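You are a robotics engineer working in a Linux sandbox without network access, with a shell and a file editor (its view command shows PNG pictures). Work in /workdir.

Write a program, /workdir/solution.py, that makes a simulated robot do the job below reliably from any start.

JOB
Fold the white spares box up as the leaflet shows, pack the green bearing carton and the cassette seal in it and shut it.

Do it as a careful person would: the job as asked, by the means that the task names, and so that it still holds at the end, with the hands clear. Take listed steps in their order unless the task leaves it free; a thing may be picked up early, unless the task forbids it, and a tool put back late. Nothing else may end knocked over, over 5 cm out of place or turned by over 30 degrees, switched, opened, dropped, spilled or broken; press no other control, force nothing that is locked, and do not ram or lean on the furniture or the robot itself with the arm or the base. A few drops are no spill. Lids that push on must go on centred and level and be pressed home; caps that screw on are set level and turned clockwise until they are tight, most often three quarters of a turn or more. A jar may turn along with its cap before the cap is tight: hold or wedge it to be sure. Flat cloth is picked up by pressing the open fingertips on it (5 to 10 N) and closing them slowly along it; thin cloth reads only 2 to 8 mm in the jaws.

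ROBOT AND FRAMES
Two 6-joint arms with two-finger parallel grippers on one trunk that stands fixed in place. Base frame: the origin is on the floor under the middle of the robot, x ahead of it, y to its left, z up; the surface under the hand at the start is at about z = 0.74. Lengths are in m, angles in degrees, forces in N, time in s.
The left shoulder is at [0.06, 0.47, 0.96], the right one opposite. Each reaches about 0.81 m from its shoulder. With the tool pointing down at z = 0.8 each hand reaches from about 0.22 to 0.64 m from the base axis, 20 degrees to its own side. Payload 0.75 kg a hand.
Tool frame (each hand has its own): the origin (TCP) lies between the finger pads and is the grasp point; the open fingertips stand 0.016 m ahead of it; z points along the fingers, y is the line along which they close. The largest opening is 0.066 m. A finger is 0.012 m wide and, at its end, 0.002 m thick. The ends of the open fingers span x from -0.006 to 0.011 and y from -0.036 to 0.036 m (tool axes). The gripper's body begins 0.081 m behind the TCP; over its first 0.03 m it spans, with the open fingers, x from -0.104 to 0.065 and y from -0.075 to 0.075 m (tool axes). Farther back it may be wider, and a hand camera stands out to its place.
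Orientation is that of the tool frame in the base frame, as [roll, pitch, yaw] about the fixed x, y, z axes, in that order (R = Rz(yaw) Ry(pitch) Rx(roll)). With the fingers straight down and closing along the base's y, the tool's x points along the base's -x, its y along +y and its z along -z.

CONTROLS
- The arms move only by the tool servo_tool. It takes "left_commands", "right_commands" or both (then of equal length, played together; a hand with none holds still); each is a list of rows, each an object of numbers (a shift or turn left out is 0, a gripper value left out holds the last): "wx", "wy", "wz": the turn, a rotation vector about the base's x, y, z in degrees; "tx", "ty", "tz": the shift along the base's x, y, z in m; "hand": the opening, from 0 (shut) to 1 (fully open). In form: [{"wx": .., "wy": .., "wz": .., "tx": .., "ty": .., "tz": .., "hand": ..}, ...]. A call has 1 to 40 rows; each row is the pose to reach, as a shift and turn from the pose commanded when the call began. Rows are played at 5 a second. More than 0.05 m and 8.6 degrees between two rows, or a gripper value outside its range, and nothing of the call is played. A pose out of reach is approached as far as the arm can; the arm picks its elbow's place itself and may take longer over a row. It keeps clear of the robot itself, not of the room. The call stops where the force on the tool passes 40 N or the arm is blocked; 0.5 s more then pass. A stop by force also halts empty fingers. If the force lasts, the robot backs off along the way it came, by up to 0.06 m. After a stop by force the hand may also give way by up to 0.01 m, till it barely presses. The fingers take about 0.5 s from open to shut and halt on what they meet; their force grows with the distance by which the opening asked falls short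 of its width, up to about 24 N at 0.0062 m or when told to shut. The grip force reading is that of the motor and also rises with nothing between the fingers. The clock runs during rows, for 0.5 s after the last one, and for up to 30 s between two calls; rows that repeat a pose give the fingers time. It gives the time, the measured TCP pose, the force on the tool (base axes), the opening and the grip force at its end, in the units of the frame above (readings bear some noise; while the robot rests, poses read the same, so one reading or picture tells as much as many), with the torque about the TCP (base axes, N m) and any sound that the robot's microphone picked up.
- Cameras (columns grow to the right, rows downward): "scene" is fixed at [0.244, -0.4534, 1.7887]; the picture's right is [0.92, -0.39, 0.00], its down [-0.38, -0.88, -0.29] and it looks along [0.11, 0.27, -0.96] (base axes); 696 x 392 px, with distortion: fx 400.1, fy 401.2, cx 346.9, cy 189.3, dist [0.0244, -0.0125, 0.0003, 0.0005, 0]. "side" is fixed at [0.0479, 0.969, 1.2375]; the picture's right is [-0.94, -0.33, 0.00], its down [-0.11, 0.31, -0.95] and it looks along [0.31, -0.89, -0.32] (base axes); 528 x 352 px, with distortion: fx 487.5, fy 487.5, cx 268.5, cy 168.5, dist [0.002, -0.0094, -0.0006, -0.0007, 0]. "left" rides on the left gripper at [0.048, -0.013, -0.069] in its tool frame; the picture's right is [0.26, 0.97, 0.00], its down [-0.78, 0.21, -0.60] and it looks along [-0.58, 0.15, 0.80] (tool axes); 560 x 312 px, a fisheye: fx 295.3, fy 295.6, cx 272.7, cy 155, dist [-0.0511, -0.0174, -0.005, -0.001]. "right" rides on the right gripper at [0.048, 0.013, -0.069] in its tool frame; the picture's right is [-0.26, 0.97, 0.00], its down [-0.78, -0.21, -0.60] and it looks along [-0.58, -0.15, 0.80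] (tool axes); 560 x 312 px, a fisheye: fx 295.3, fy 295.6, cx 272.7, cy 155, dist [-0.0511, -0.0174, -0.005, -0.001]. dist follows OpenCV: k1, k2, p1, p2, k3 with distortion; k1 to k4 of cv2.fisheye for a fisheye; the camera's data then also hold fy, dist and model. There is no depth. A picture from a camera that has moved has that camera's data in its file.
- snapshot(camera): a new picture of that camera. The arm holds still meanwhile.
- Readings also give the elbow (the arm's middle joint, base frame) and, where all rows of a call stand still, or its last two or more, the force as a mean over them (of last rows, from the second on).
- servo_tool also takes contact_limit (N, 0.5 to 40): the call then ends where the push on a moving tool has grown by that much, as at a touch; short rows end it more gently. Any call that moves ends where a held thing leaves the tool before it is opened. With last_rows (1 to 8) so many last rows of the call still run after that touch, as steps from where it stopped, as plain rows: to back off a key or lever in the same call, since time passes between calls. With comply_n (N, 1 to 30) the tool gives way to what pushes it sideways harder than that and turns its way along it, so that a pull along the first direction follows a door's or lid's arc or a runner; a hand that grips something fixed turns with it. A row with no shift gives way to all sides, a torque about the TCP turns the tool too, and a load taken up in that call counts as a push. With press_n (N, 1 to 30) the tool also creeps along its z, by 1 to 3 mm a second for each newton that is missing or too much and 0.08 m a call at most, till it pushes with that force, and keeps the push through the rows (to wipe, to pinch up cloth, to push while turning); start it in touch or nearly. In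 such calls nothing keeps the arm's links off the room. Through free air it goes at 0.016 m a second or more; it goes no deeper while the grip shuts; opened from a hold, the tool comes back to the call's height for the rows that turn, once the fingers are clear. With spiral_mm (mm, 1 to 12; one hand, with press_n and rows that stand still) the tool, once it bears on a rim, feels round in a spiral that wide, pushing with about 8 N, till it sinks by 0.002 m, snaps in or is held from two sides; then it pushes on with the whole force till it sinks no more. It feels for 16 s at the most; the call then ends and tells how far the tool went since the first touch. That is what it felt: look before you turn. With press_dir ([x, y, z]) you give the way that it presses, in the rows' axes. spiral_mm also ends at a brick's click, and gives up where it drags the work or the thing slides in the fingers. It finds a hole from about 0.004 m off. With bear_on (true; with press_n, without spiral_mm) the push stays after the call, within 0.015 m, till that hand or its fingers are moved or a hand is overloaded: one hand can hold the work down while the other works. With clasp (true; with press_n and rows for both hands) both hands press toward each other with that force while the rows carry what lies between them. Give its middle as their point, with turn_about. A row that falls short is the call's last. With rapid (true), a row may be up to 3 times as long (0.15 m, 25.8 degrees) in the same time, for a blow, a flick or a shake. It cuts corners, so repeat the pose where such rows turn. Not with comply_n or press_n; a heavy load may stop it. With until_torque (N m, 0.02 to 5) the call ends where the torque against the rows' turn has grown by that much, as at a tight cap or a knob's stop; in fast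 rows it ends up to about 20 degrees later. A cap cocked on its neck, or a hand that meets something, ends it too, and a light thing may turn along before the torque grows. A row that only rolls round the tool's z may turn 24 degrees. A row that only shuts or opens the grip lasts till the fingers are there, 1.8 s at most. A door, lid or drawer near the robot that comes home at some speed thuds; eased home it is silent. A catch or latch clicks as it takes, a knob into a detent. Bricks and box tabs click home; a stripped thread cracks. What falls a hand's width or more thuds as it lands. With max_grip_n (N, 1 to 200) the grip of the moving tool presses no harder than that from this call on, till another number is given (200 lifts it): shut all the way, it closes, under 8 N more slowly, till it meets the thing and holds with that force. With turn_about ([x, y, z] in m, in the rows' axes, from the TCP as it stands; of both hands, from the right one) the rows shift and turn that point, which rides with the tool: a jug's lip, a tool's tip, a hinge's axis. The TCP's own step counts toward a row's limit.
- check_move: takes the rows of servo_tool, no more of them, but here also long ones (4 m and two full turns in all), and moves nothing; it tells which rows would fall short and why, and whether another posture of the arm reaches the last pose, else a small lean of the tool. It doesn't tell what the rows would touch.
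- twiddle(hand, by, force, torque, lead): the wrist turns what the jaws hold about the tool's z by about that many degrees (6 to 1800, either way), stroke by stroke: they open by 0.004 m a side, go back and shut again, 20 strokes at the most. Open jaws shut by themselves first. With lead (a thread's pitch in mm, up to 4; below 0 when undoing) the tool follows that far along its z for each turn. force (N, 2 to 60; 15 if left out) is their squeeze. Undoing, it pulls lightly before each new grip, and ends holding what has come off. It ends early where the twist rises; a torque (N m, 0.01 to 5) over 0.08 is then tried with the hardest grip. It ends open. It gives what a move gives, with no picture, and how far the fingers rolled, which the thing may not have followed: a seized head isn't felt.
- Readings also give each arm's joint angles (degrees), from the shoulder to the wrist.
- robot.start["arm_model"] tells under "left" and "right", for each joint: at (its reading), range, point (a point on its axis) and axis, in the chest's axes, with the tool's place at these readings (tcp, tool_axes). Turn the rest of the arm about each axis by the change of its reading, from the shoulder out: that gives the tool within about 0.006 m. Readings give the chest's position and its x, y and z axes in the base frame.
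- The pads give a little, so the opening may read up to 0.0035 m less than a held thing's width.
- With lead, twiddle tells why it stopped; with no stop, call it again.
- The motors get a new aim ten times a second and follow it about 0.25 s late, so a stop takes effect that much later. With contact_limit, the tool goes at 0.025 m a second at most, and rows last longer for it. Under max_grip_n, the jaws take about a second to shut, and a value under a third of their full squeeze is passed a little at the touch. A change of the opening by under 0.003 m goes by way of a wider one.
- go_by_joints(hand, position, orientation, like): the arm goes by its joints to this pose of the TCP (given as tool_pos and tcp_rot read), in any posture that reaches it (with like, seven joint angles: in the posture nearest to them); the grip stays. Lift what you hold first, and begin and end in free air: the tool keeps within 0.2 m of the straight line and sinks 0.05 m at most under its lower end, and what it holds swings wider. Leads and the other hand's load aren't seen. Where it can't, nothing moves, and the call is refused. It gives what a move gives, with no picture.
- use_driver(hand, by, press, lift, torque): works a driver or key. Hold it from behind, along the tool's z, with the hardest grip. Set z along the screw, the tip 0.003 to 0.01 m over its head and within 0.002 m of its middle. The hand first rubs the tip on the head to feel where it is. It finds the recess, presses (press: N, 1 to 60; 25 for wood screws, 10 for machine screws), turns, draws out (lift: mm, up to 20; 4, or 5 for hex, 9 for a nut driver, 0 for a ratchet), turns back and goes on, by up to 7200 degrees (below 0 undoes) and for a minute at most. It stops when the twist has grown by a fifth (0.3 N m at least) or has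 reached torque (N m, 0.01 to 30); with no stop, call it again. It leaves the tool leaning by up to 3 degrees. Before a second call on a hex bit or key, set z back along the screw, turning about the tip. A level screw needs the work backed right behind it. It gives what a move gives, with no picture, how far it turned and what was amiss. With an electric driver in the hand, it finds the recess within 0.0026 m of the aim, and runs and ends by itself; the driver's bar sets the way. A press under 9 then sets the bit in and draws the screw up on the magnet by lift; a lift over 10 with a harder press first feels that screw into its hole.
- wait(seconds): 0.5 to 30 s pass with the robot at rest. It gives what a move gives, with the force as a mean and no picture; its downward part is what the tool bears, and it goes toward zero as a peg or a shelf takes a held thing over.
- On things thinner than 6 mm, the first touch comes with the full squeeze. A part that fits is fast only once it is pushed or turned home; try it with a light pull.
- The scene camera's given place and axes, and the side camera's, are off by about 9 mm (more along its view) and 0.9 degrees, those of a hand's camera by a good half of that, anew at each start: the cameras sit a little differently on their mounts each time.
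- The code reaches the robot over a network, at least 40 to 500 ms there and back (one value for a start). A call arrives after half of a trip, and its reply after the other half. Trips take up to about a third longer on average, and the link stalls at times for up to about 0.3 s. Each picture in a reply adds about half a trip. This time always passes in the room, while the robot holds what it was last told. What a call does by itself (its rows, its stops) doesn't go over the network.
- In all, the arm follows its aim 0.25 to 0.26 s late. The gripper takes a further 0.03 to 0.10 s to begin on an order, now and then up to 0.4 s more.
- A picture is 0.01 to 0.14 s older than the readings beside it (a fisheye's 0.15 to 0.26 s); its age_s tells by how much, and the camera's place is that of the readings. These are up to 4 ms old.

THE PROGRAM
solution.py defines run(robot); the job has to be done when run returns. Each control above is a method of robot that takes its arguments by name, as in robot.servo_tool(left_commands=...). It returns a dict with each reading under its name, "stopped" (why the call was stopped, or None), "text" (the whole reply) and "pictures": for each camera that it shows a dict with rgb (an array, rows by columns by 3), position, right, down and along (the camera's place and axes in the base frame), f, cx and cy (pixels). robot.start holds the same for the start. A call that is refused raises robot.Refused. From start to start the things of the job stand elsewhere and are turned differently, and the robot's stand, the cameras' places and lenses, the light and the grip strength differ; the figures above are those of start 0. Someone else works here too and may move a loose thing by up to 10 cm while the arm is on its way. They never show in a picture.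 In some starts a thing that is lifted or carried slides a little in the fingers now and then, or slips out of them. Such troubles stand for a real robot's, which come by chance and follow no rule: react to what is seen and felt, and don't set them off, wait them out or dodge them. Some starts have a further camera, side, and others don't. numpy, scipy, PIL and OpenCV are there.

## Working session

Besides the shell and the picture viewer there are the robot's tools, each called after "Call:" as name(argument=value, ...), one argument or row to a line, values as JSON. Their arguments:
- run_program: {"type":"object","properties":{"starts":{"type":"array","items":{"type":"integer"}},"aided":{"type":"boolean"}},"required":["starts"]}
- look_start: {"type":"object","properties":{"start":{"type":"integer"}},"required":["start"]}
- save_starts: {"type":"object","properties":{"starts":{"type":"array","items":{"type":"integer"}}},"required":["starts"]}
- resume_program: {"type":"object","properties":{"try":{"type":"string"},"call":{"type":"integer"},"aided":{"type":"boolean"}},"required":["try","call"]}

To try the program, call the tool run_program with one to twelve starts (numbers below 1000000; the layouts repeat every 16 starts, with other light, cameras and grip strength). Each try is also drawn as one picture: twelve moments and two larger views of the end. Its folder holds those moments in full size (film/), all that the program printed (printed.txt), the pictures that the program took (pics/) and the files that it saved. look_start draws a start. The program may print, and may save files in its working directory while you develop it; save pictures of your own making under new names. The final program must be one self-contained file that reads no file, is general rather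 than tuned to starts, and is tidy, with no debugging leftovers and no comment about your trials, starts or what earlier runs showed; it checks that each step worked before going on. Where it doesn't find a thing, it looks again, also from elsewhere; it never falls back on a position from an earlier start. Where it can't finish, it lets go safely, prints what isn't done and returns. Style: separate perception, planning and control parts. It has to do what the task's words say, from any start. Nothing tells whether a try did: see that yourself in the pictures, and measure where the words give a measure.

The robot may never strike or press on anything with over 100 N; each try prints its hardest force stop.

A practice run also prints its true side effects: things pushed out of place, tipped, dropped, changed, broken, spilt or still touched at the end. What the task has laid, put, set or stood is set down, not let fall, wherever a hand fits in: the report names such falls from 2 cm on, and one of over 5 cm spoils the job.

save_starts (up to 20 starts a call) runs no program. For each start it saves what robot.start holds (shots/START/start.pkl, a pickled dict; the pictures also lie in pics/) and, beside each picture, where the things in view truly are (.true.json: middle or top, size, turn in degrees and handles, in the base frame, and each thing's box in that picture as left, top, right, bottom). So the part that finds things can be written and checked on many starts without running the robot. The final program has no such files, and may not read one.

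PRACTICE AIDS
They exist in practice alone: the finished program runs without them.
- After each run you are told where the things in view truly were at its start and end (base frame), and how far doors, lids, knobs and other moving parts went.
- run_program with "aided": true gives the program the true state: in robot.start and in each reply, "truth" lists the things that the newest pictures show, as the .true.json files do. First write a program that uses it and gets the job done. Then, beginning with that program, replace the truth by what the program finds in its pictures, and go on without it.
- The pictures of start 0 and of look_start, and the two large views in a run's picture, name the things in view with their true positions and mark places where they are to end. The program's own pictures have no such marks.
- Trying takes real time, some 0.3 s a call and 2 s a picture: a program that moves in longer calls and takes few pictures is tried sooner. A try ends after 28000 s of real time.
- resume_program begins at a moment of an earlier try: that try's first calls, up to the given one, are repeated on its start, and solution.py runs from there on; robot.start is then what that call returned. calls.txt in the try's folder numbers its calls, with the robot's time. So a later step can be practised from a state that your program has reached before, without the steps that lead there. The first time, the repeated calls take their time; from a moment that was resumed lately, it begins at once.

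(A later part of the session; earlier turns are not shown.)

```bash
cd /workdir && cat dev/e_plan.py
```

```text
# ======================================================================================
# Planning: postures, free paths, and the waypoints of each handgrip
# ======================================================================================

TOP = 1000 * CARD
FINGER_BALLS = np.array([0, 1, 2, 5, 6, 7])


def bearing_of(v):
    return np.degrees(np.arctan2(v[1], v[0]))


def swung(point, hinge, degrees):
    """A point turned about a hinge (pivot, axis)."""
    return hinge[0] + turn(hinge[1], degrees) @ (point - hinge[0])


def across(R, direction):
    """The line along which the fingers close, in the sense nearer to `direction`."""
    return R[:, 1] * np.sign(R[:, 1] @ direction)


def in_plane(bearing, flip):
    """Tool axes, in the blank's frame, for jaws that clamp the card and point along it."""
    along = rot_z(bearing) @ EX
    return np.c_[np.cross(flip * EZ, along), flip * EZ, along]


def standing_on(spot, R, width=0.0):
    """The waypoint that puts the fingertips' lowest corner on a spot."""
    corners = np.array([(x, y, 0) for x in (-0.0048, 0.0048) for y in (-0.002, 0.002)]) @ R.T
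    return Way(spot - corners[corners[:, 2] < corners[:, 2].min() + 3e-4].mean(0), R, width)


def in_free_air(ways):
    return [(way, {}) for way in ways]


class Planner:
    """Finds postures and paths with room to spare. The frame of work is the box's (mm, z up from the table)."""

    def __init__(self, arms, tracker):
        self.arms, self.tracker = arms, tracker
        self.furnish(None, [])

    def furnish(self, tray, low_things):
        """Set the blocks (middle, heading, half sizes) to keep out of: the robot's beam, the leaflet behind the
        work, the tote beyond the tray, and low things that may be passed closely."""
        far = max(0.65, self.tracker.table_edge + 0.37)
        left = 0.38 if tray is None else np.clip(0.027 + tray[0][1] + np.abs(rot_z(tray[1])[1]) @ tray[2], 0.33, 0.5)
        corners = np.array([[(-1, -1, 0), (0.185, 1, 0.88)], [(far + 0.01, -0.55, 0), (1, 0.1, 0.79)],
                            [(far + 0.04, -0.55, 0), (1, 0.1, 0.88)], [(far + 0.07, -0.55, 0), (1, 0.1, 1.02)],
                            [(0.27, left, 0), (0.85, 0.85, 0.826)], [(0.29, left + 0.04, 0), (0.85, 0.85, 0.86)]])
        blocks = [((low + high) / 2, 0.0, (high - low) / 2) for low, high in corners] + low_things
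        self.blocks = [np.array(column) for column in zip(*[(middle, rot_z(h), half) for middle, h, half in blocks])]
        self.leeway = 0.006 * (np.arange(len(blocks)) >= len(corners))
        self.work_limits = np.array([(self.tracker.table_edge + 0.01, -0.45), (far + 0.04, left + 0.03)])

    def at(self, x, y, z):
        box = self.tracker["box"]
        return np.array([box[0], box[1], TABLE_Z]) + self.axes() @ np.array([x, y, z]) / 1000

    def axes(self):
        return rot_z(self.tracker["box"][5])

    def local(self, point):
        return (point - self.at(0, 0, 0)) @ self.axes() * 1000

    def lean(self, yaw, tilt=0.0, toward=0.0, sideways=0.0):
        """Tool axes in the box's frame, rolled by `sideways` about the level line along `toward`."""
        return self.axes() @ turn(rot_z(toward) @ EX, sideways) @ pointing(yaw, tilt, toward)

    def hinge(self, crease):
        """A point on a crease and the direction about which it folds."""
        R, t = self.tracker.frames()[crease]
        return R @ PANELS[crease].pivot + t, R @ PANELS[crease].axis

    def on_panel(self, name, x, y, **angles):
        """A point of a panel's outer face, given by its place on the blank."""
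        face, t = self.tracker.frames(**angles)[name]
        return face @ [x / 1000, y / 1000, -CARD / 2] + t

    def away(self, hand, point):
        return bearing_of(point - self.arms[hand].kin.shoulder)

    def joints(self, hand, way):
        return self.tracker.joints_for(hand, way.tip, way.R)

    def balls(self, hand, q, width):
        """Balls (x, y, z, radius) that cover the hand and the forearm."""
        tcp, R = self.tracker.tool_pose(hand, q)
        elbow, wrist = self.arms[hand].kin.forward(q + self.tracker[hand + " joints"])[2][2:4]
        balls, u = hand_balls(hand, width), np.linspace(0, 1, 7)[:, None]
        return np.r_[np.c_[tcp + balls[:, :3] @ R.T, balls[:, 3]], np.c_[wrist + (elbow - wrist) * u, 0.04 + 0.02 * u]]

    def other_balls(self, hand, ways=()):
        """Balls that cover the other arm at these waypoints, or else where it is."""
        other = HANDS[hand == "left"]
        postures = [(self.joints(other, way), way.width) for way in ways if way.tip is not None]
        return np.vstack([self.balls(other, q, width) for q, width in postures or [(self.arms[other].q, self.arms[other].width)]])

    def room(self, hand, q, width, other, frames, touching=False):
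        """Least clearance (mm) or joint margin (degrees) of a posture. Touching fingers do not count."""
        margin = Kinematics.margin(q)
        if margin < 0:
            return margin - 50
        balls, (middles, turns, halves) = self.balls(hand, q, width), self.blocks
        gaps = [(np.linalg.norm(balls[:, None, :3] - other[:, :3], axis=2) - balls[:, 3:] - other[:, 3]).min() - 0.012]
        outside = np.abs(np.einsum("bki,kij->bkj", balls[:, None, :3] - middles, turns)) - halves
        gaps.append((np.linalg.norm(np.maximum(outside, 0), axis=2) - balls[:, 3:] + self.leeway).min())
        if touching:
            balls = np.delete(balls, FINGER_BALLS, 0)
        gaps.append((balls[:, 2] - balls[:, 3]).min() - TABLE_Z)
        for name, (R, t) in frames.items():
            spots = (balls[:, :3] - t) @ R
            beside = np.maximum((spots @ PANELS[name].normals.T - PANELS[name].limits).max(1), 0)
            gaps.append((np.hypot(beside, spots[:, 2]) - balls[:, 3]).min() - CARD / 2)
        return min(margin, 1000 * min(gaps))

    def room_at(self, hand, way):
        return self.room(hand, self.joints(hand, way), way.width, self.other_balls(hand), self.tracker.frames())

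    def choose(self, hand, options, others=(), touching=True):
        """Of options (cost, result, [(way, frames), ...]), the result of the one with most room for its cost."""
        other, best = self.other_balls(hand, others), (-np.inf, None, -np.inf)
        for cost, result, path in sorted(options, key=lambda option: option[0]):
            room, last = 12, None
            for way, frames in path:
                if room - cost <= best[0]:
                    break
                q = self.joints(hand, way)
                jump = last is not None and np.abs(q - last).max() > 150
                room, last = -99 if jump else min(room, self.room(hand, q, way.width, other, frames, touching)), q
            if room - cost > best[0]:
                best = (room - cost, result, room)
        self.least_room = best[2]
        if best[2] < (-6 if touching else 5):
            raise Setback(f"the {hand} hand finds no posture with enough room")
        return best[1]

    def route(self, hand, goal):
        """Waypoints through free air to `goal`, along straight lines in the joints."""
        arm, other, frames = self.arms[hand], self.other_balls(hand), self.tracker.frames()
        width = max(arm.width, goal.width)
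        start, end = arm.aim, self.joints(hand, goal)
        needed = [min(14, self.room(hand, q, width, other, frames) - 1) for q in (start, end)]

        def line(q0, q1):
            count = int(np.abs((q1 - q0) * [1, 1, 1, 0.4, 0.6, 0.3]).max() / 2.5) + 1
            return [q0 + (q1 - q0) * u for u in np.arange(1, count + 1) / count]

        def raised(q, height, aside=0.0):
            tip, R = self.tracker.tip_pose(hand, q)
            return self.tracker.joints_for(hand, tip + [0, aside * np.sign(arm.kin.shoulder[1]), height], R)

        def spare(q):
            need = min(14, *(n + 0.5 * np.abs(q - e)[:3].max() for n, e in zip(needed, (start, end))))
            return self.room(hand, q, width, other, frames) - need

        random, best = np.random.default_rng(0), (-np.inf, None)
        plans = [[]] + [[raised(start, h), raised(end, h)] for h in (0.03, 0.07, 0.12, 0.2)]
        for height, aside in product((0.02, 0.06), (0.07, 0.14)):
            plans += [[raised(start, height, aside)], [raised(end, height, aside)]]
        for _ in range(80):
            middle = (start + end) / 2 + random.normal(0, [14, 10, 12, 15, 15, 15]) - [0, 14, 4, 0, 0, 0]
            plans.append([raised(start, random.uniform(0, 0.08)), middle, raised(end, random.uniform(0, 0.08))])
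        for corners in plans:
            corners = [start, *corners, end]
            path, least = [q for q0, q1 in zip(corners, corners[1:]) for q in line(q0, q1)], np.inf
            for q in path:
                least = min(least, spare(q))
                if least <= best[0]:
                    break
            best = max(best, (least, path), key=lambda entry: entry[0])
            if least >= 0:
                break
        if best[0] < -12:
            raise Setback(f"the {hand} hand finds no free path")
        return [Way(*self.tracker.tip_pose(hand, q), goal.width) for q in best[1]]

    def park(self, hand):
        s = 1 if hand == "left" else -1
        return Way(np.array([0.265, s * 0.55, 0.99]), pointing(-20 * s * (s < 0)), FULL_OPEN)

    def view(self, hand, target, distance, yaws, price=lambda sight: 8 * sight[2]):
        """A posture from which the hand's camera sees `target`, along the line of sight with the least price."""
        (place, axes), frames, options = camera_mount(hand), self.tracker.frames(), []
        sight = unit(axes @ [0, -0.2, 1])
        for yaw, tilt in product(yaws, range(-24, 45, 6)):
            R = pointing(yaw, tilt, yaw)
            way = Way(target - R @ (sight * distance + place - EZ * TIP_AHEAD), R, FULL_OPEN)
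            options.append((price(R @ sight), way, [(way, frames)]))
        return self.choose(hand, options, touching=False)

    def view_of(self, crease, unlike):
        """A posture of the right hand that shows how far a crease is folded, from none of the directions `unlike`."""
        frames = self.tracker.frames()
        R, t = frames[crease]
        corners = PANELS[crease].outline @ R.T + t
        target = corners.mean(0)

        def price(sight):
            rays = corners + 0.2 * (target - corners) - (target - 0.26 * sight)
            hidden = first_hit(frames, target - 0.26 * sight, unit(rays))[0] < np.linalg.norm(rays, axis=1) - 0.008
            return (8 * abs(abs(sight @ R[:, 2]) - 0.45) + 6 * abs(sight @ R @ PANELS[crease].axis) * (crease[-3:] != "ear") +
                    8 * hidden.mean() + 3 * sight[2] + 8 * sum(max(sight @ other - 0.7, 0) / 0.3 for other in unlike))

        return self.view("right", target, 0.26, range(-120, 181, 20), price)


class Handgrips(Planner):
    """The waypoints of each handgrip. Each list begins in free air."""

    def station(self, work):
        """Where the box (x, y, heading) lies within the reach that a kind of work needs."""
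        edge = self.tracker.table_edge
        late, x = max(0.0, edge - 0.29), max(0.345, edge + 0.062)
        return np.array({"sides": (0.43 + 0.6 * late, -0.235 + 0.3 * late, -18),
                         "ears": (0.405 + 0.25 * late, -0.245 - 0.2 * late, 80 * late),
                         "walls": (0.378 + 0.55 * late, -0.128, 5),
                         "wings": (0.365 + 0.8 * late, -0.13 + 0.4 * late, -4),
                         "packing": (x, -0.135 + 0.5 * (x - 0.345), 20)}[work])

    def pin(self, hand, spots, force, others=(), states=()):
        """Shut fingers press down on one of the spots, the first ones by choice."""
        states, options = states or [self.tracker.frames()], []
        for (number, spot), tilt, yaw in product(enumerate(spots), (0, 12, 22, 30, 37, 43), range(-120, 121, 30)):
            point = self.at(*spot)
            away = self.away(hand, point)
            overhanging = point[0] < self.tracker.table_edge + 0.015
            for swerve in (0, -25, 25, -50, 50) if tilt else (0,):
                way = standing_on(point, pointing(away + yaw, tilt, away + swerve))
                options.append((20 * overhanging + number + tilt / 15 + abs(yaw) / 150 + abs(swerve) / 60, way, [(way, state) for state in states]))
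        way = self.choose(hand, options, others)
        return [way.by(0.02 * EZ), way, Way(push=-force * EZ)]

    def drag(self, hand, goal):
        """A fingertip on the flat blank goes along as it slides to `goal`."""
        start, options = self.tracker.x[PLACE], []
        spots = [(-30, 180), (-75, 180), (-75, 128), (30, 180)] if hand == "left" else [(0, -125), (-60, -125), (-60, -220)]
        for (number, spot), first, last in product(enumerate(spots), range(0, 45, 7), range(0, 45, 7)):
            points = [np.array([x, y, TABLE_Z + CARD]) + rot_z(yaw) @ [*spot, 0] / 1000 for x, y, yaw in np.linspace(start, goal, 7)]
            away = self.away(hand, points[3])
            ways = [standing_on(point, pointing(away, tilt, away)) for point, tilt in zip(points, np.linspace(first, last, 7))]
            options.append((2 * number + first / 15 + abs(last - first) / 7, ways, in_free_air(ways[::3])))
        ways = self.choose(hand, options, [self.park(HANDS[hand == "left"])])
        for before, way in zip(ways, ways[1:]):
            way.push = 3.5 * unit(way.tip - before.tip + 1e-9) - 8 * EZ
        return [ways[0].by(0.02 * EZ), *ways]

    def side_grip(self, spots, places, others=()):
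        """The right hand grips a side wall at one of the spots (side, y) and takes the box through `places`
        (x, y, heading, lift)."""
        frames, options = self.tracker.frames(), []
        for (number, (s, along)), yaw, roll in product(enumerate(spots), (90, -90), (0, -12, 12, -24, 24)):
            axes = self.axes().T @ self.lean(yaw, 3, 90 + 90 * s, roll)
            ways = [Way(np.array([x, y, TABLE_Z + lift]) + rot_z(heading) @ [s * 0.0975, along / 1000, 0.02], rot_z(heading) @ axes, 0.0)
                    for x, y, heading, lift in places]
            astride = ways[0].by(0.004 * s * self.axes()[:, 0], width=0.036)
            options.append((number + abs(roll) / 5, [astride.by(0.05 * EZ), astride, *ways], [(astride, frames), (ways[-1], {})]))
        return self.choose("right", options, others)

    def tipped(self, side, degrees):
        """The blank when it is tipped up about a side that stays on the table."""
        (pivot, axis), (R, t) = self.hinge(side), self.tracker.box_frame()
        return panel_frames({side: degrees}, turn(-axis, degrees) @ R, swung(t, (pivot, -axis), degrees))

    def tip_up(self, side, hand, along, angle):
        """One open finger takes the blank by the edge opposite `side` and tips it up. That edge is either raised, and
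        the finger goes under it, or it is flat, and the finger holds it by pressing against it."""
        s, (pivot, axis) = 1 if side == "far" else -1, self.hinge(side)
< truncated lines 272-306 >
        return [ways[0].by((0.03 + depth / 1000) * EZ, push=None), ways[0].by(push=None), *ways]

    def ear_fold(self, ear, most, others=()):
        """The jaws clamp an ear from above and turn it about its crease, while they keep its side wall upright."""
        side, rest, options = PANELS[ear].parent, self.tracker.angle(ear), []
        s, e = 1 if side == "far" else -1, 1 if "front" in ear else -1
        stages = [{}] + [{side: 88, ear: angle} for angle in (*np.linspace(rest + 4, most, 12), *(most - np.array([20, 40, 58])))]
        states = [self.tracker.frames(**stage)[ear] for stage in stages]
        for flip, lean in product((1, -1), (0, -8, 8, -16, 16)):
            axes = in_plane(90 + 90 * s - s * e * lean, flip)
            ways = [Way(face @ [s * 0.122, e * (0.145 + lean / 8000), 0] + t, face @ axes, 0.0) for face, t in states]
            astride = ways[0].by(width=0.03)
            options.append((abs(lean + 8 * (e < 0)) / 4, [astride, *ways], in_free_air([astride, *ways[:13:3]])))
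        astride, grip, *ways = self.choose("right", options, others)
        ways[11].pause = 4
        return [astride.by(0.04 * EZ), astride, grip.by(width=0.01, pause=0.3), grip.by(pause=0.5), *ways]

    def front_raise(self, others=()):
        """The left hand's lower finger goes under the front's lifted edge and swings the front wall up."""
        hinge, angles, options = self.hinge("front"), np.array([4, 15, 30, 45, 60, 75, 85, 95]), []
        for along, toward, tilt, yaw in product((-20, -80), (-90, -75, -60, -45), (40, 44), (90, -90)):
            R = self.lean(toward + yaw, tilt, toward)
            ways = [Way(swung(self.at(along, 190, 0), hinge, angle) + across(R, EZ) * width / 2, R, width)
                    for angle, width in zip(angles, np.linspace(FULL_OPEN, 0.025, len(angles)))]
            ways.insert(0, ways[0].by(0.028 * self.axes()[:, 1]))
            options.append(((toward + 90) / 10 + (tilt - 40) / 4 + (along + 80) / 30, ways, in_free_air(ways[:2] + ways[-1:])))
        ways = self.choose("left", options, others)
        return [ways[0].by(0.02 * EZ), *ways]

    def roll_course(self, lever=39):
        """The left hand's course as it rolls the inner wall: y and z (mm) of the middle between the fingertips, lean,
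        opening (mm), and the push in and down.

        A stage gives the angles of front wall, rim and inner wall, the outer finger's gap, and the push.
        """
        front, rim, inner = map(self.tracker.angle, ("front", "rim", "inner"))
        bent = np.linspace((87, rim + 6, inner + 10), (90, 30, 90), max(int((135 - rim - inner) / 16), 2))[:-1]
        course, stages = [], [(front - 8, rim, inner, None, 0, 0), (front + 3, rim + 2, inner + 2, None, 1, 0),
                              (max(72, front + 4), rim + 5, inner + 5, None, 1.5, 2),
                              *[(*angles, None, max(4 * np.sin(sum(angles) * RAD), 0.5), 5) for angles in bent]]
        if rim + inner > 85:  # Pressing on a wall that is rolled this far would drag it over the ears.
            stages = [(85, rim, inner + 2, 4, 1, 1)]
            for angle, push in ((front - 14, 0), (front + 3, 1), (72, 3), (87, 4)):
                y, z = 103 + 42 * np.cos(angle * RAD), 42 * np.sin(angle * RAD)
                course.append((y - 30, z + 13, 24, 66, push, 0))
            course += [(80, 55, 24, 64, 2, 0), (83, 52, 25, 56, 2, 0)]
        for *angles, gap, inward, down in stages + [(90, 30, 90, 7, 0.5, 8), (90, 33, 102, 3, 1, 9), (90, 42, 110, -5, 3, 6),
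                                                    (90, 60, 110, -8, 3, 5), (90, 80, 100, -10, 3, 5)]:
            face, t = panel_frames(dict(zip(("front", "rim", "inner"), angles)), t=EZ * CARD / 2)["inner"]
            if sum(angles) > 92:
                _, y, z = 1000 * (face @ [0, (158 + lever) / 1000, -CARD / 2] + t) + [0, 2 * max(np.sin(sum(angles) * RAD), 0), 0]
            else:
                _, y, z = 1000 * (face @ [0, 0.2055, -CARD / 2] + t) + [0, 2, lever - 47.5]
            tilt, width = min(28, 16 + angles[0] / 7), 60
            if gap is not None:
                span = 103 + max(gap, 0) - y
                tilt = np.clip(np.arctan2(z - 14, span) / RAD, 1, 28)
                width = span / np.cos(tilt * RAD)
            course.append((y + width / 2 * np.cos(tilt * RAD), z - width / 2 * np.sin(tilt * RAD), tilt,
                           max(width + min(gap or 0, 0), 0), inward, down))
        return course

    def roll(self):
        """One left finger rolls the inner wall over and down, the other backs the front wall, and they close."""
        course, options = self.roll_course(), []
        for along, roll in product((-15, -30, -45), (0, 8, 16)):
            ways = [Way(self.at(along, y, z), self.lean(180, tilt, -90, roll), width / 1000, self.axes() @ [0, -inward, -down])
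                    for y, z, tilt, width, inward, down in course]
            options.append((abs(along + 15) / 2 + roll / 4, ways, in_free_air(ways[::-3] + ways[:1])))
        ways = self.choose("left", options, [Way(self.at(85, 97, 56.5), self.lean(-90, 25, 90, 8), 0.0)])
        return [ways[0].by(-0.045 * ways[0].R[:, 2]), *ways]

    def ridge_press(self):
        """The ends of the right hand's shut fingers stand across the top of the double wall."""
        options = []
        for x, tilt, roll, yaw in product((60, 75, 85), (18, 25), (0, 8, 16), (90, -90)):
            way = Way(self.at(x, 97, 56.5), self.lean(yaw, tilt, 90, roll), 0.0)
            options.append(((x - 60) / 10 + (tilt - 18) / 4 + roll / 8, way, [(way, {})]))
        way = self.choose("right", options)
        return [way.by(0.025 * EZ), way, Way(push=-8 * EZ)]

    def lid_start(self):
        """A right fingertip presses against the flap's flat edge and takes the lid up by it."""
        inward, options = self.axes()[:, 1], []
        for yaw, roll in product((0, 180), (0, -8, 8)):
            ways = []
            for back, lid, tilt, force, depth in ((0, 0, 12, 4, 0), (1, 1, 12, 4, 0), (3, 3, 16, 4, 0), (5, 8, 22, 3.5, 0),
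                                                  (8, 15, 30, 3, 0.002), (11, 22, 34, 3, 0.006), (12, 33, 34, 2.5, 0.012)):
                face, t = self.tracker.frames(back=back, lid=lid, flap=lid / 8)["flap"]
                R = self.lean(yaw, tilt, 90, roll)
                edge = face @ [0, -0.387, -CARD / 2] + t
                ways.append(Way(edge + depth * R[:, 2] + FULL_OPEN / 2 * across(R, inward), R, FULL_OPEN, force * face[:, 1]))
            options.append((abs(roll) / 3, ways, in_free_air(ways[::3])))
        ways = self.choose("right", options)
        outside = ways[0].by(-0.009 * inward, push=None)
        return [outside.by(0.02 * EZ), outside, *ways]

    def back_raise(self):
        """The right jaws take the raised flap and swing lid and back wall up."""
        inward, options = self.axes()[:, 1], []
        rest = [self.tracker.angle(name) for name in ("back", "lid", "flap")]
        course = [(8, 15, 2), (17, 15, 4), (27, 15, 5), *[(back, 15, 0) for back in (40, 53, 66, 79, 91)]]
        for yaw, roll, last in product((0, 180), (0, -8, 8), (42, 34, 26)):
            ways = []
            for back, lid, flap in [rest, *[stage for stage in course if sum(stage) > sum(rest)], (91, last, 0)]:
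                face, t = self.tracker.frames(back=back, lid=lid, flap=flap)["flap"]
                tilt = min(90 - back - lid - flap, 43)
                R, width = self.lean(yaw, tilt, 90, roll), 0.05 * (90 - back - lid - flap - tilt) / 30
                ways.append(Way(face @ [0, -0.387, 0] + t + 0.028 * R[:, 2] + width / 2 * across(R, inward), R, min(width, FULL_OPEN)))
            options.append((abs(roll) / 3 + (42 - last) / 4, ways, in_free_air(ways[::-3] + ways[:1])))
        ways = self.choose("right", options)
        below = ways[0].by(-0.008 * EZ, width=FULL_OPEN)
        return [below.by(-0.045 * (ways[0].R[:, 2] if sum(rest) > 35 else inward)), below, *ways, Way(pause=5), *ways[:-6:-1]]

    def lead(self, crease, grips, courses):
        """The right jaws grip a panel of the standing lid and lead it along one of the courses.

        A grip: cost, place on the blank, bearing. A course lists stages: the angles of back wall, lid and the panel,
        the pull along the lid, and a time to hold.
        """
        rest, options = [*(self.tracker.angle(name) for name in ("back", "lid", crease)), 0, 0], []
        for (cost, spot, bearing), flip, (extra, course) in product(grips, (1, -1), enumerate(courses)):
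            axes, stages, ways = in_plane(bearing, flip), np.array([rest, *course], float), []
            for first, last in zip(stages, stages[1:]):
                for back, lid, angle, pull, _ in np.linspace(first, last, 5)[len(ways) > 0:]:
                    frames = self.tracker.frames(**{"back": back, "lid": lid, crease: angle})
                    face, t = frames[crease]
                    ways.append(Way(face @ [*spot, 0] / 1000 + t, face @ axes, 0.0, -pull * frames["lid"][0][:, 1]))
                ways[-1].pause = last[4]
            outside = ways[0].by(-0.055 * ways[0].R[:, 2], width=0.036)
            options.append((cost + extra, [outside, *ways], in_free_air([outside, *ways[::2]])))
        outside, grip, *ways = self.choose("right", options)
        return [outside, grip.by(width=0.036), grip.by(pause=0.5), *ways]

    def wing_fold(self, wing, most):
        s, rest = 1 if "far" in wing else -1, self.tracker.angle(wing)
        grips = [(abs(lean - 28) / 2, (s * (122 - lean / 5), -307), 90 + s * lean) for lean in (20, 28)]
        return self.lead(wing, grips, [[(back, lid, max(rest, 30), 1, 0), (back, lid, most, 2, 10), (back, lid, 90, 0, 0)]
                                       for back, lid in ((50, 25), (60, 28), (68, 35), (42, 18))])

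    def flap_fold(self):
        grips = [(abs(x) / 30 + abs(lean) / 5, (x, -359), 90 + lean) for x in (0, -30, 30) for lean in (0, -15, 15)]
        return self.lead("flap", grips, [[(45, 25, 30, 1, 0), (back, 18, 98, 4, 5), (50, 22, 56, 2, 0), (91, 17, back + 4, 4, 6),
                                          (52, 25, 54, 0, 0)] for back in (40, 36, 32, 28, 24)])

    def packing(self, item, spots):
        """The left hand takes an item from above, carries it low, and sets it down level on one of the spots."""
        frames, foot, options = self.tracker.frames(), np.array([*item.place[:2], item.FOOT]), []
        away = self.away("left", foot)
        bearings = away + (wrap(item.place[2] + np.arange(0, 360, 90) - away) if item.square else np.arange(-45, 46, 15))
        for tilt, bearing, (number, spot), swerve in product((8, 16, 23, 29, 35, 40), bearings[np.abs(bearings - away) < 91],
                                                             enumerate(spots), (0, 15, 30, 45)):
            ends = [(foot, bearing), (self.at(*spot, TOP), self.tracker["box"][5] - 90 + swerve)]
            ways = []
            for u in np.linspace(0, 1, 9):
                point, toward = (a + (b - a) * u for a, b in zip(*ends))
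                R, beside = pointing(toward, tilt, toward), (np.abs(self.local(point)[:2]) - 100).max()
                lift = np.interp(beside, (65, 115), (0.066, 0.03))
                ways.append(standing_on(point + 0.003 * (EZ + R[:, 2] * [1, 1, 0]) + lift * EZ, R))
                if u in (0, 1):
                    ways.insert(len(ways) * int(u), ways[-1].by(-lift * EZ, width=FULL_OPEN))
            cost = tilt / 10 + abs(bearing - away) / 40 + number / 2 + swerve / 15
            options.append((cost, ways, [(ways[i], frames) for i in (-1, 0, 5, -2)]))
        ways = self.choose("left", options)
        return [ways[0].by(0.045 * EZ), *ways]

    def straddle(self, first, second, yaw, roll):
        """The waypoint that puts the fingertips on two points of a plane across the lid's crease."""
        _, y, z = (second - first) @ self.axes() * np.sign((second - first) @ self.axes()[:, 1])
        return Way((first + second) / 2, self.lean(yaw, np.arctan2(z, y) / RAD, 90, roll), np.linalg.norm(second - first))

    def lid_swing(self, others=()):
        """The right hand swings the lid over and ends with one finger on it and the other behind the back wall."""
        back, lid, options = self.tracker.angle("back"), self.tracker.angle("lid"), []
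        stages = [(back - 6, lid - 4, 0.066), *[(b, lid + (b - back) / 3, 0.066) for b in np.linspace(back, 90, 6)],
                  (90, max(54, lid), 0.06), (90, max(57, lid), 0.052)]
        for x, yaw, roll in product((0, -25, 25), (0, 180), (0, -10, 10)):
            ways = []
            for b, l, width in stages:
                tip = self.on_panel("lid", x, -190, back=b, lid=l) + 0.002 * EZ
                ways.append(self.straddle(tip - width * self.axes() @ unit([0, 1, 1.05]), tip, yaw, roll))
                ways[-1].push = self.axes() @ [0, 1, -1] * np.interp(b, (min(back, 89), 90), (0, 1))
            options.append((abs(x) / 15 + abs(roll) / 4, ways, in_free_air(ways[::4])))
        ways = self.choose("right", options, others)
        return [ways[0].by(-0.02 * self.axes()[:, 1]), *ways]

    def front_stop(self, others):
        """A left finger stands before the front wall, so that the box cannot slide."""
        options, states = [], [self.tracker.frames(back=91, lid=lid) for lid in (50, 57)]
        for x, yaw, roll in product((0, -25, -50), (0, 180), (0, 12, 24)):
            way = self.straddle(self.at(x, 105, 42), self.at(x, 160, 18), yaw, roll)
            options.append((abs(x) / 15 + roll / 6, way, [(way, frames) for frames in states]))
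        way = self.choose("left", options, others)
        return [way.by(self.axes() @ [0, 0.012, 0.02]), way]

    def tuck(self):
        """One left finger brings the lid down while the other bends the flap in behind the front wall."""
        rest, options = self.tracker.angle("flap"), []
        stages = [(self.tracker.angle("lid"), rest - 10), (67, rest + 5), (70, 78), (73, 100), (77, 101), (81, 96)]
        for x, yaw, roll in product((0, -20, -40), (0, 180), (0, 10, -10, 20, -20)):
            ways = []
            for lid, flap in stages:
                upper, lower = (self.on_panel(name, x, y, back=90, lid=lid, flap=flap) for name, y in (("lid", -313), ("flap", -373)))
                upper[2] = max(upper[2] + 0.002, lower[2] + 0.015)
                ways.append(self.straddle(upper, lower, yaw, roll))
                ways[-1].push = self.axes() @ [0, -np.clip((flap - rest) / 14, 0, 3), -1]
            for lid, y, z in ((82, 103, 62), (84, 115, 52), (90, 115, 34)):
                ways.append(self.straddle(self.on_panel("lid", x, -313, back=90, lid=lid), self.at(x, y, z), yaw, roll))
                ways[-1].push = -2 * EZ
            options.append((abs(x) / 15 + abs(roll) / 4, ways, in_free_air(ways[::-2] + ways[:1])))
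        ways = self.choose("left", options)
        return [ways[0].by(0.03 * EZ, width=FULL_OPEN, push=None), *ways]
```

```bash
cd /workdir && sed -n 1,230p dev/f_task.py
```

```text
# ======================================================================================
# Looking and reaching, as all steps share them
# ======================================================================================

class Cell:
    """The robot at its table."""

    def __init__(self, robot):
        self.arms = {hand: Arm(hand, robot.start) for hand in HANDS}
        self.tracker = Tracker(self.arms)
        self.motion = Motion(robot, self.arms, self.tracker)
        self.plan = Handgrips(self.arms, self.tracker)
        self.carton = Item("bearing carton", 0.056, 0.020, square=True)
        self.seal = Item("cassette seal", 0.053, 0.016, square=False)
        self.tray = None

    def picture(self, name):
        return self.tracker.take_in(name, self.motion.call("snapshot", camera=name)["pictures"][name])

    def expect(self, sigma, **angles):
        for crease, angle in angles.items():
            self.tracker.expect(crease, angle, sigma)

    def travel(self, hand, way, tolerance=None):
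        self.motion.go(tolerance=tolerance, **{hand: self.plan.route(hand, way)})

    def let_go(self, *hands, by=0.03 * EZ):
        """Take the load off where the fingertips now are, and draw them away."""
        tips = {hand: self.motion.pose(hand)[0] for hand in hands}
        self.motion.move(speed=0.06, free=hands, **{hand: [Way(tip + 0.1 * by, push=np.zeros(3)), Way(tip + by)]
                                                    for hand, tip in tips.items()})

    def draw_back(self):
        """After a setback: open the jaws, and draw the fingers out of whatever they are in."""
        for hand, arm in self.arms.items():
            tip, R = self.motion.pose(hand)
            if self.plan.room_at(hand, Way(tip, R, arm.width)) < 8:
                with suppress(Setback):
                    self.motion.move(**{hand: [Way(tip, R, min(arm.width + 0.016, FULL_OPEN), np.zeros(3), pause=0.6)]})
                    self.let_go(hand, by=0.01 * EZ - 0.05 * R[:, 2])

    def park(self):
        """Take both hands out of the scene camera's way, the one with more room first."""
        def room(hand):
            return self.plan.room_at(hand, Way(*self.motion.pose(hand), self.arms[hand].width))

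        for number in range(4):
            try:
                for hand in sorted(HANDS, key=room, reverse=number % 2 == 0):
                    if np.linalg.norm(self.motion.pose(hand)[0] - self.plan.park(hand).tip) > 0.03:
                        self.travel(hand, self.plan.park(hand))
                return
            except Setback:
                self.draw_back()
        raise GiveUp("the hands cannot get clear")

    def furnish(self, but=None):
        """Tell the planner where the tray and the items are, but for the item to be taken."""
        things = [item.block() for item in (self.carton, self.seal) if item.place is not None and item is not but]
        self.plan.furnish(self.tray, things + [self.tray] * (self.tray is not None and but is None))

    def calibrate(self):
        """Find the blank, and by it the errors of the arms and cameras; say whether all views agree."""
        tracker, plan, shares = self.tracker, self.plan, []
        self.motion.go(**{hand: [plan.park(hand)] for hand in HANDS})
        tracker.reset()
        camera = self.picture("scene")
        if tracker.find_blank(camera) < 0.6:
            return False
        self.tray = find_tray(camera)
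        self.furnish()
        for hand, views in (("right", [((0, -120), 20, 0.30), ((0, 0), 85, 0.24), ((60, -140), -25, 0.20)]),
                            ("left", [((0, 60), -55, 0.30), ((-30, 80), -110, 0.22), ((50, 120), -10, 0.20)])):
            for number, (spot, yaw, distance) in enumerate(views):
                self.travel(hand, plan.view(hand, plan.at(*spot, 0), distance, range(yaw - 40, yaw + 41, 20),
                                            lambda sight: 8 * sight[2] + abs(wrap(bearing_of(sight) - yaw)) / 60))
                camera = self.picture(hand)
                tracker.fit_fingers(camera)
                shares.append(share(tracker.fit_box([camera], 0.04 if number == 0 else 0.023)))
            self.park()
        place, camera = tracker.x[PLACE], self.picture("scene")
        tracker.estimate([camera], {})
        self.tray = find_tray(camera)
        self.note_items(camera)
        return min(shares) > 0.45 and np.linalg.norm((tracker.x[PLACE] - place)[:2]) < 0.004

    def note_items(self, camera):
        for item in (self.carton, self.seal):
            item.find(camera, self.plan.work_limits)
        self.furnish()

    def survey(self, doubts):
        """With the hands clear, find the box and the creases in `doubts` {crease: (least, intended, most)}."""
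        tracker, sights = self.tracker, []
        self.park()
        tracker.loosen(0.008, 3, 2)
        scene, crease = self.picture("scene"), next(iter(doubts), None)
        edges = tracker.estimate([scene], doubts)
        self.note_items(scene)
        while len(sights) < 2 and (share(edges, crease) < 0.55 or crease and tracker.spread(crease)[0] > 1.2):
            with suppress(Setback):
                self.travel("right", self.plan.view_of(crease or "floor", sights))
            camera = self.picture("right")
            sights.append(camera.axes[:, 2])
            edges = tracker.estimate([scene, camera], doubts)
        self.park()
        if share(edges) < 0.35:
            raise GiveUp("the box is not to be seen")

    def peek(self, hand, doubts=None, item=None):
        """Check through the scene's and a hand's camera that nothing has moved, and find where that hand is."""
        tracker, place = self.tracker, self.tracker.x[PLACE]
        tracker.loosen(0.002, 0.6, 0.5)
        cameras = [self.picture("scene"), self.picture(hand)]
        edges = tracker.estimate(cameras, doubts or {})
        if share(edges) < 0.35 or (np.abs(tracker.x[PLACE] - place) > (0.016, 0.016, 5)).any():
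            raise Setback("the box is not where it was")
        if item and not item.find(cameras[1], self.plan.work_limits, 0.025):
            raise Setback(f"the {item.name} is not where it was")

    def approach(self, hand, planner, **checks):
        """Go to where a plan begins, looking again on the way; return the rest of the plan as it is then."""
        first = planner()[0]
        higher = first.by(max(TABLE_Z + 0.075 - first.tip[2], 0) * EZ * ("item" not in checks))
        self.travel(hand, max(higher, first, key=lambda way: min(self.plan.room_at(hand, way), 8)))
        self.peek(hand, **checks)
        first, *ways = planner()
        self.travel(hand, first, 0.002)
        return ways

    def hold(self, hand, spots, force, others=(), states=()):
        """Press the box down on one of the spots."""
        self.motion.move(speed=0.05, **{hand: self.approach(hand, lambda: self.plan.pin(hand, spots, force, others, states))})
        self.motion.ease(hand)

    def catch_edge(self, hand, outside, ways, down=7, speed=0.05):
        """Slide a fingertip along the table against a flat edge and lift that a little by friction. Return the
        waypoints, shifted to where the edge is felt, or None if the finger has slid over it."""
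        motion, inward = self.motion, unit(ways[0].tip - outside.tip)
        motion.move(speed=0.04, **{hand: [Way(outside.tip - 0.001 * EZ, push=-down * EZ)]})
        drop = min(motion.pose(hand)[0][2] - outside.tip[2], 0.004) * EZ
        motion.move(speed=0.02, **{hand: [Way(ways[0].tip + drop, push=down * (0.6 * inward - EZ)),
                                          Way(push=ways[0].push * [1, 1, 0] + inward - down * EZ)]})
        shift = motion.pose(hand)[0] - ways[0].tip
        if shift @ inward < 0.01:
            ways = [way.by(shift + max(-0.002 - shift @ inward, 0) * inward) for way in ways]
            motion.move(speed=speed, **{hand: ways[:3]})
            if (motion.pose(hand)[0] - ways[2].tip) @ inward < 0.012:
                return ways
        self.let_go(hand, by=0.015 * EZ)
        return None

    def lift_edge(self, hand, planner):
        """Get a finger under or against an edge, and lift it the first stretch; return all waypoints."""
        for _ in range(7):
            outside, *ways = self.approach(hand, planner)
            if ways[0].push is None:
                self.motion.go(speed=0.05, tolerance=0.0015, **{hand: [outside]})
                self.motion.move(speed=0.05, **{hand: ways[:3]})
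            else:
                ways = self.catch_edge(hand, outside, ways)
            if ways:
                return [outside, *ways]
        raise Setback("the fingertip slides over the edge")

    def take_side(self, planner):
        """Grip a side wall with the right hand; return the waypoints that carry it."""
        astride, *ways = self.approach("right", planner)
        self.motion.move(speed=0.08, right=[astride, ways[0].by(width=0.012, push=-2 * EZ), Way(width=0.0, pause=0.5)])
        return ways

    def leave_side(self):
        self.motion.move(right=[Way(width=0.03, push=np.zeros(3), pause=0.3)])
        self.let_go("right", by=0.055 * EZ)

    def find_item(self, item):
        """Look for an item with the left hand's camera: where it was last seen, then from place to place."""
        plan = self.plan
        spots = [] if item.place is None else [item.place[:2]]
        spots += [] if self.tray is None else [self.tray[0][:2]]
        for spot in spots + [plan.at(0, 30, 0)[:2], (0.38, 0.12), (0.55, 0.12), (0.45, 0.28)]:
            with suppress(Setback):
                self.travel("left", plan.view("left", np.array([*spot, TABLE_Z]), 0.3, range(-90, 31, 20)))
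                if item.find(self.picture("left"), plan.work_limits):
                    return
        raise GiveUp(f"the {item.name} is not to be found")


# ======================================================================================
# The job
# ======================================================================================

Step = namedtuple("Step", "name station action doubts measure wanted least")


class Job(Cell):
    """The leaflet's steps. Each is checked in pictures, and done again where it falls short."""

    def steps(self):
        angle, sprung = self.tracker.angle, {"back": (15, 38, 60), "lid": (10, 29, 50)}
        rolled = {"front": (46, 51, 55), "rim": (0, 34, 52), "inner": (0, 72, 80)}

        def fold(name, station, action, crease, span, wanted, least, others={}):
            return Step(name, station, lambda again: action(crease, again), lambda: {crease: span, **others},
                        lambda: angle(crease), wanted, least)

        def pack(item, spots):
            return Step(f"pack the {item.name}", "packing", lambda again: self.pack(item, spots), dict, lambda: self.inside(item), 0, -4)

        sides, ears = ("far", "near"), ("far back ear", "near back ear", "far front ear", "near front ear")
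        return [
            fold("crease the near side", "sides", self.start_side, "near", (0, 19, 40), 12, 10),
            fold("crease the far side", "sides", self.start_side, "far", (0, 20, 40), 12, 10, {"near": (5, 19, 40)}),
            *[fold(f"raise the {side} side", "sides", self.fold_side, side, (5, 87, 100), 83, 76,
                   {ear: (-20, -1, 5) for ear in ears if side in ear}) for side in sides],
            *[fold(f"fold in the {ear}", "ears", self.fold_ear, ear, (-10, 85, 110), 80, 68) for ear in ears[:2]],
            *[fold(f"fold in the {ear}", "ears", self.fold_ear, ear, (-10, 77, 110), 71, 62) for ear in ears[2:]],
            fold("raise the front wall", "ears", self.raise_front, "front", (0, 50, 70), 40, 30, {"rim": (0, 2, 20), "inner": (0, 2, 25)}),
            Step("roll the inner wall over until its tabs click", "walls", self.roll_over,
                 lambda: {"front": (80, 89.5, 95)} if self.motion.clicks else rolled, lambda: angle("front") * (self.motion.clicks > 0), 82, 80),
            Step("crease the lid", "walls", self.start_lid, lambda: {"lid": (0, 12, 30), "back": (0, 1, 20), "flap": (0, 1, 10)},
                 lambda: angle("back") + angle("lid"), 8, 6),
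            fold("raise the back wall", "walls", self.raise_back, "back", (0, 38, 60), 30, 20, {"lid": (0, 29, 50), "flap": (0, 2, 20)}),
            *[fold(f"fold in the {side} wing", "wings", self.fold_wing, side + " wing", (0, 89, 110), 85, 80, sprung) for side in sides],
            fold("fold in the flap", "packing", self.fold_flap, "flap", (0, 52, 80), 42, 30, sprung),
            pack(self.carton, [(15, -15), (20, -8), (25, 0), (30, 15), (36, 35)]),
            pack(self.seal, [(-18, 48), (-30, 45), (-36, 35), (-36, 10), (36, 45)]),
            Step("shut the lid", "packing", self.shut, lambda: {"lid": (25, 92, 98), "back": (35, 88, 95), "flap": (0, 86, 100)},
                 lambda: angle("back") + angle("lid"), 175, 170)]
```

```bash
cd /workdir && sed -n 230,456p dev/f_task.py
```

```text
    def attempt(self, action, doubts=dict):
        try:
            action()
        except Setback as setback:
            print(f"setback: {setback}")
            self.draw_back()
        self.survey(doubts())

    def carry_out(self, step):
        for again in range(5):
            if step.measure() >= (step.wanted if again < 2 else step.least):
                return
            goal = self.plan.station(step.station)
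            for _ in range(3):
                if (np.abs(self.tracker.x[PLACE] - goal) > (0.014, 0.014, 5)).any():
                    self.attempt(lambda: self.move_box(goal))
            self.attempt(lambda: step.action(again), step.doubts)
        if step.measure() < step.least:
            raise GiveUp(f"five tries were not enough to {step.name}")

    def run(self):
        to_do = self.steps()
        try:
            for _ in range(3):
                with suppress(Setback):
                    if self.calibrate():
                        break
            else:
                raise GiveUp("the flat blank is not to be seen clearly")
            while to_do:
                self.carry_out(to_do[0])
                to_do.pop(0)
            print("The box is folded, packed and shut.")
        except (GiveUp, Setback, self.motion.robot.Refused) as reason:
            print(f"Stopped: {reason}. Not done: {'; '.join(step.name for step in to_do)}.")
            with suppress(GiveUp, self.motion.robot.Refused):
                self.draw_back()
                self.park()

    def move_box(self, goal):
        """Slide the box to `goal`: by a side wall once one stands, before that under a fingertip of each hand."""
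        plan, motion, tracker = self.plan, self.motion, self.tracker
        spots = [(s, y) for y in (-20, 20) for s, side in ((-1, "near"), (1, "far")) if tracker.angle(side) > 60]
        if spots:
            ways = self.take_side(lambda: plan.side_grip(spots, np.linspace([*tracker.x[PLACE], 0], [*goal, 0], 6)))
            motion.move(speed=0.06, spin=15, right=ways)
            tracker.forget(PLACE, goal, [0.006, 0.006, 3])
            self.leave_side()
        else:
            paths = {hand: self.approach(hand, lambda: plan.drag(hand, goal)) for hand in HANDS}
            motion.move(speed=0.05, **{hand: [ways[0], Way(push=-8 * EZ)] for hand, ways in paths.items()})
            longest = max(np.linalg.norm(ways[-1].tip - ways[0].tip) for ways in paths.values())
            motion.together(1 + longest / 0.05, **{hand: ways[1:] for hand, ways in paths.items()})
            tracker.forget(PLACE, goal, [0.006, 0.006, 3])
            self.let_go(*HANDS)

    def start_side(self, side, again):
        """Give a side's crease its first set: pin the side and tip the rest of the blank up about it."""
        plan, motion = self.plan, self.motion
        holder, lifter, x, along, angle = ("left", "right", -111, 65, 42) if side == "near" else ("right", "left", 111, 70, 50)
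        angle += 3 * min(again, 2)
        self.hold(holder, [(x, along + 20, TOP), (x, along, TOP)], 19, states=[plan.tipped(side, 0), plan.tipped(side, angle)])
        ways = self.lift_edge(lifter, lambda: plan.tip_up(side, lifter, along, angle))
        with suppress(Setback):
            motion.move(speed=0.05, **{lifter: [*ways[4:], Way(pause=6), *ways[7:2:-1]]})
        self.let_go(holder)
        below = [way.by(push=np.zeros(3)) for way in ways if way.tip[2] < motion.pose(lifter)[0][2] + 0.005]
        motion.move(speed=0.05, **{lifter: [*below[:0:-1], ways[0].by(push=np.zeros(3))]})
        self.let_go(lifter)

    def fold_side(self, side, again):
        ways = self.approach("right", lambda: self.plan.side_fold(side, 144 + min(2 * again, 3)))
        self.motion.move(speed=0.04, right=ways[:3])
        self.motion.move(speed=0.015, right=[ways[3].by(pause=0.4), *ways[4:8]])
        self.motion.move(speed=0.04, spin=20, right=[*ways[8:], Way(pause=12 + 6 * again), *ways[-2:-9:-1]])
        self.tracker.expect(side, 87, 5)
        self.leave_side()

    def fold_ear(self, ear, again):
        plan, most = self.plan, (151 if "back" in ear else 136) + 4 * min(again, 2)
        spots = [(*spot, TOP) for spot in {"far front ear": [(-70, 190), (-60, 135), (-30, 190)],
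                                           "near front ear": [(70, 192), (40, 192)]}.get(ear, [(0, 185), (-40, 185), (0, 135)])]
        self.hold("left", spots, 10, plan.ear_fold(ear, most)[1:16:3])
        ways = self.approach("right", lambda: plan.ear_fold(ear, most))
        self.motion.move(speed=0.07, right=[*ways, Way(width=0.024, pause=0.3)])
        self.tracker.expect(ear, most - 60, 8)
        self.let_go(*HANDS, by=0.05 * EZ)

    def raise_front(self, crease, again):
        """Lift the box a little by its near side, get a finger under the front's edge, and raise the front wall."""
        plan, motion, place = self.plan, self.motion, self.tracker.x[PLACE]
        spots, others = [(-1, y) for y in (30, 10, -10, -30)], plan.front_raise()[1::2]
        down, up = self.take_side(lambda: plan.side_grip(spots, [(*place, 0), (*place, 0.03 + 0.005 * again)], others))
        outside, *ways = self.approach("left", plan.front_raise)
        motion.move(speed=0.05, right=[up.by(push=EZ)], left=[outside])
        motion.move(speed=0.05, left=ways[:1])
        motion.move(speed=0.04, left=ways[1:2], right=[down.by(push=-8 * EZ)])
        motion.move(speed=0.06, left=[*ways[2:], Way(pause=6), *ways[:2:-1]])
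        self.tracker.expect(crease, 50, 8)
        self.let_go("left", by=plan.axes() @ [0, 0.02, 0.04])
        self.leave_side()

    def roll_over(self, again):
        """Roll the inner wall over, clamp the double wall and bring its tabs home."""
        plan, motion = self.plan, self.motion
        self.hold("right", [(-20, y, TOP) for y in (-20, -40, -60)], 16, plan.roll()[:2:-2])
        ways = self.approach("left", plan.roll)
        motion.clicks = 0
        for part in (ways[:-5], ways[-5:-4], [*ways[-4:], Way(width=0.0, pause=0.8)]):
            motion.move(speed=0.04, left=part)
        self.expect(2, front=90, rim=68, inner=111)
        for _ in range(3):
            if self.arms["left"].width < 0.014 and not motion.clicks:
                self.let_go("right", by=0.05 * EZ)
                self.tracker.loosen(0.004, 1)
                self.press_tabs()
        with suppress(Setback):
            motion.move(left=[Way(push=np.zeros(3)), Way(width=0.05, pause=0.3)])
        if motion.clicks:
            self.expect(FAST / 2, front=89.5, rim=82, inner=97, far=89, near=89, **{"far front ear": 90, "near front ear": 90})
        else:
            self.expect(4, front=51, rim=34, inner=72)
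        self.let_go(*HANDS, by=0.05 * EZ)

    def press_tabs(self):
        """Press on the double wall's top and ease the jaws, so that the tabs slide along the floor into their slots."""
        motion, (touch, press) = self.motion, self.approach("right", self.plan.ridge_press)
        motion.move(speed=0.05, right=[touch, press])
        for force in (14, 18, 21, 23):
            if motion.pose("right")[0][2] < touch.tip[2] - 0.012:
                return
            if np.linalg.norm(self.arms["right"].force) < 31:
                motion.move(right=[Way(push=-force * EZ)])
        for width in (4, 6, 8, 9, 10, 11, 12, 0, 9, 11, 13, 0):
            if motion.clicks < 2:
                motion.move(left=[Way(width=width / 1000, pause=0.5)])

    def hold_floor(self, planner):
        """Pin the floor with the left hand, out of the way of the right hand's plan."""
        spots, states = [(-10, 30, TOP), (-30, 40, TOP), (-40, 55, TOP)], [self.tracker.frames(), self.tracker.frames(back=91, lid=30)]
        self.hold("left", spots, 16, planner()[::-3], states)

    def start_lid(self, again):
        self.hold_floor(self.plan.lid_start)
        ways = self.lift_edge("right", self.plan.lid_start)
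        self.motion.move(speed=0.06, right=[*ways[4:], Way(pause=3 + 3 * again), *ways[-2:2:-1]])
        self.expect(5, lid=12)
        self.let_go("right", by=-0.04 * self.plan.axes()[:, 1])
        self.let_go("left", by=0.06 * EZ)

    def lead_lid(self, planner, **rests):
        """Take hold of the lid, lead it, and let it go where it comes to rest."""
        self.hold_floor(planner)
        self.motion.move(speed=0.08, right=[*self.approach("right", planner), Way(width=0.036, push=np.zeros(3), pause=0.3)])
        self.expect(5, back=38, lid=29, **rests)
        self.let_go("right", by=-0.055 * self.motion.pose("right")[1][:, 2])
        self.let_go("left", by=0.06 * EZ)

    def raise_back(self, crease, again):
        self.lead_lid(self.plan.back_raise)

    def fold_wing(self, wing, again):
        self.lead_lid(lambda: self.plan.wing_fold(wing, 158 + 2 * min(again, 2)), **{wing: 89})

    def fold_flap(self, flap, again):
        self.lead_lid(self.plan.flap_fold, flap=52)

    def inside(self, item):
        """How far (mm) an item lies inside the part of the floor that wings and flap leave free."""
        if item.place is None or not item.handled:
            return -np.inf
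        corners = self.plan.local(item.outline @ rot_z(item.place[2]).T + [*item.place[:2], 0])
        return (np.array([87, 81]) - np.abs(corners[:, :2])).min()

    def pack(self, item, spots):
        plan, motion, arm = self.plan, self.motion, self.arms["left"]

        def held():
            return -0.009 < arm.width - item.size < 0.005

        self.find_item(item)
        self.furnish(but=item)
        take, *carry, put = self.approach("left", lambda: plan.packing(item, spots), item=item)
        item.handled = True
        motion.move(speed=0.06, left=[take, Way(width=0.0, pause=0.6)])
        try:
            for part in (carry[:1], carry[1:]):
                if not held():
                    raise Setback(f"the {item.name} is not in the jaws")
                motion.move(speed=0.08, left=part)
            self.peek("left")
        except Setback:
            if held():
                motion.move(speed=0.08, left=[Way(motion.pose("left")[0] + 0.01 * EZ), carry[0].by(0.04 * EZ)])
                self.set_down(take)
            raise
        self.set_down(put)
        item.place = put.tip * [1, 1, 0] + bearing_of(put.R[:, 1]) * EZ
        if not item.find(self.picture("left"), plan.work_limits, 0.03):
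            item.place = None

    def set_down(self, way):
        self.motion.move(speed=0.05, left=[way.by(width=0.0), Way(push=-3 * EZ), Way(width=FULL_OPEN, pause=0.5)])
        self.let_go("left", by=0.07 * EZ)

    def shut(self, again):
        """The right hand swings the lid over and holds the back wall up; the left tucks the flap in and presses home."""
        plan, motion, tracker = self.plan, self.motion, self.tracker
        motion.move(speed=0.04, left=self.approach("left", lambda: plan.front_stop(plan.lid_swing([plan.park("left")])[-3:])))
        ways = self.approach("right", plan.lid_swing)
        motion.move(speed=0.05, right=ways)
        motion.settle(0.002, 2, right=ways[-1].tip)
        self.let_go("left", by=plan.axes() @ [0, 0.04, 0.01])
        tracker.expect("back", 89, 1)
        tracker.expect("lid", max(60, tracker.angle("lid")), 4)
        for way in self.approach("left", plan.tuck, doubts={"lid": (48, 60, 72)}):
            motion.move(speed=0.04, left=[way], right=[Way(push=-way.push * [1, 1, 0])])
        motion.move(left=[Way(push=-(5 + 4 * again) * EZ, pause=8)])
        self.expect(3, lid=91, flap=86)
        self.let_go("right", by=plan.axes() @ [0, -0.03, 0.04])
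        motion.call("wait", seconds=5)
        self.let_go("left", by=0.05 * EZ)


def run(robot):
    Job(robot).run()
```

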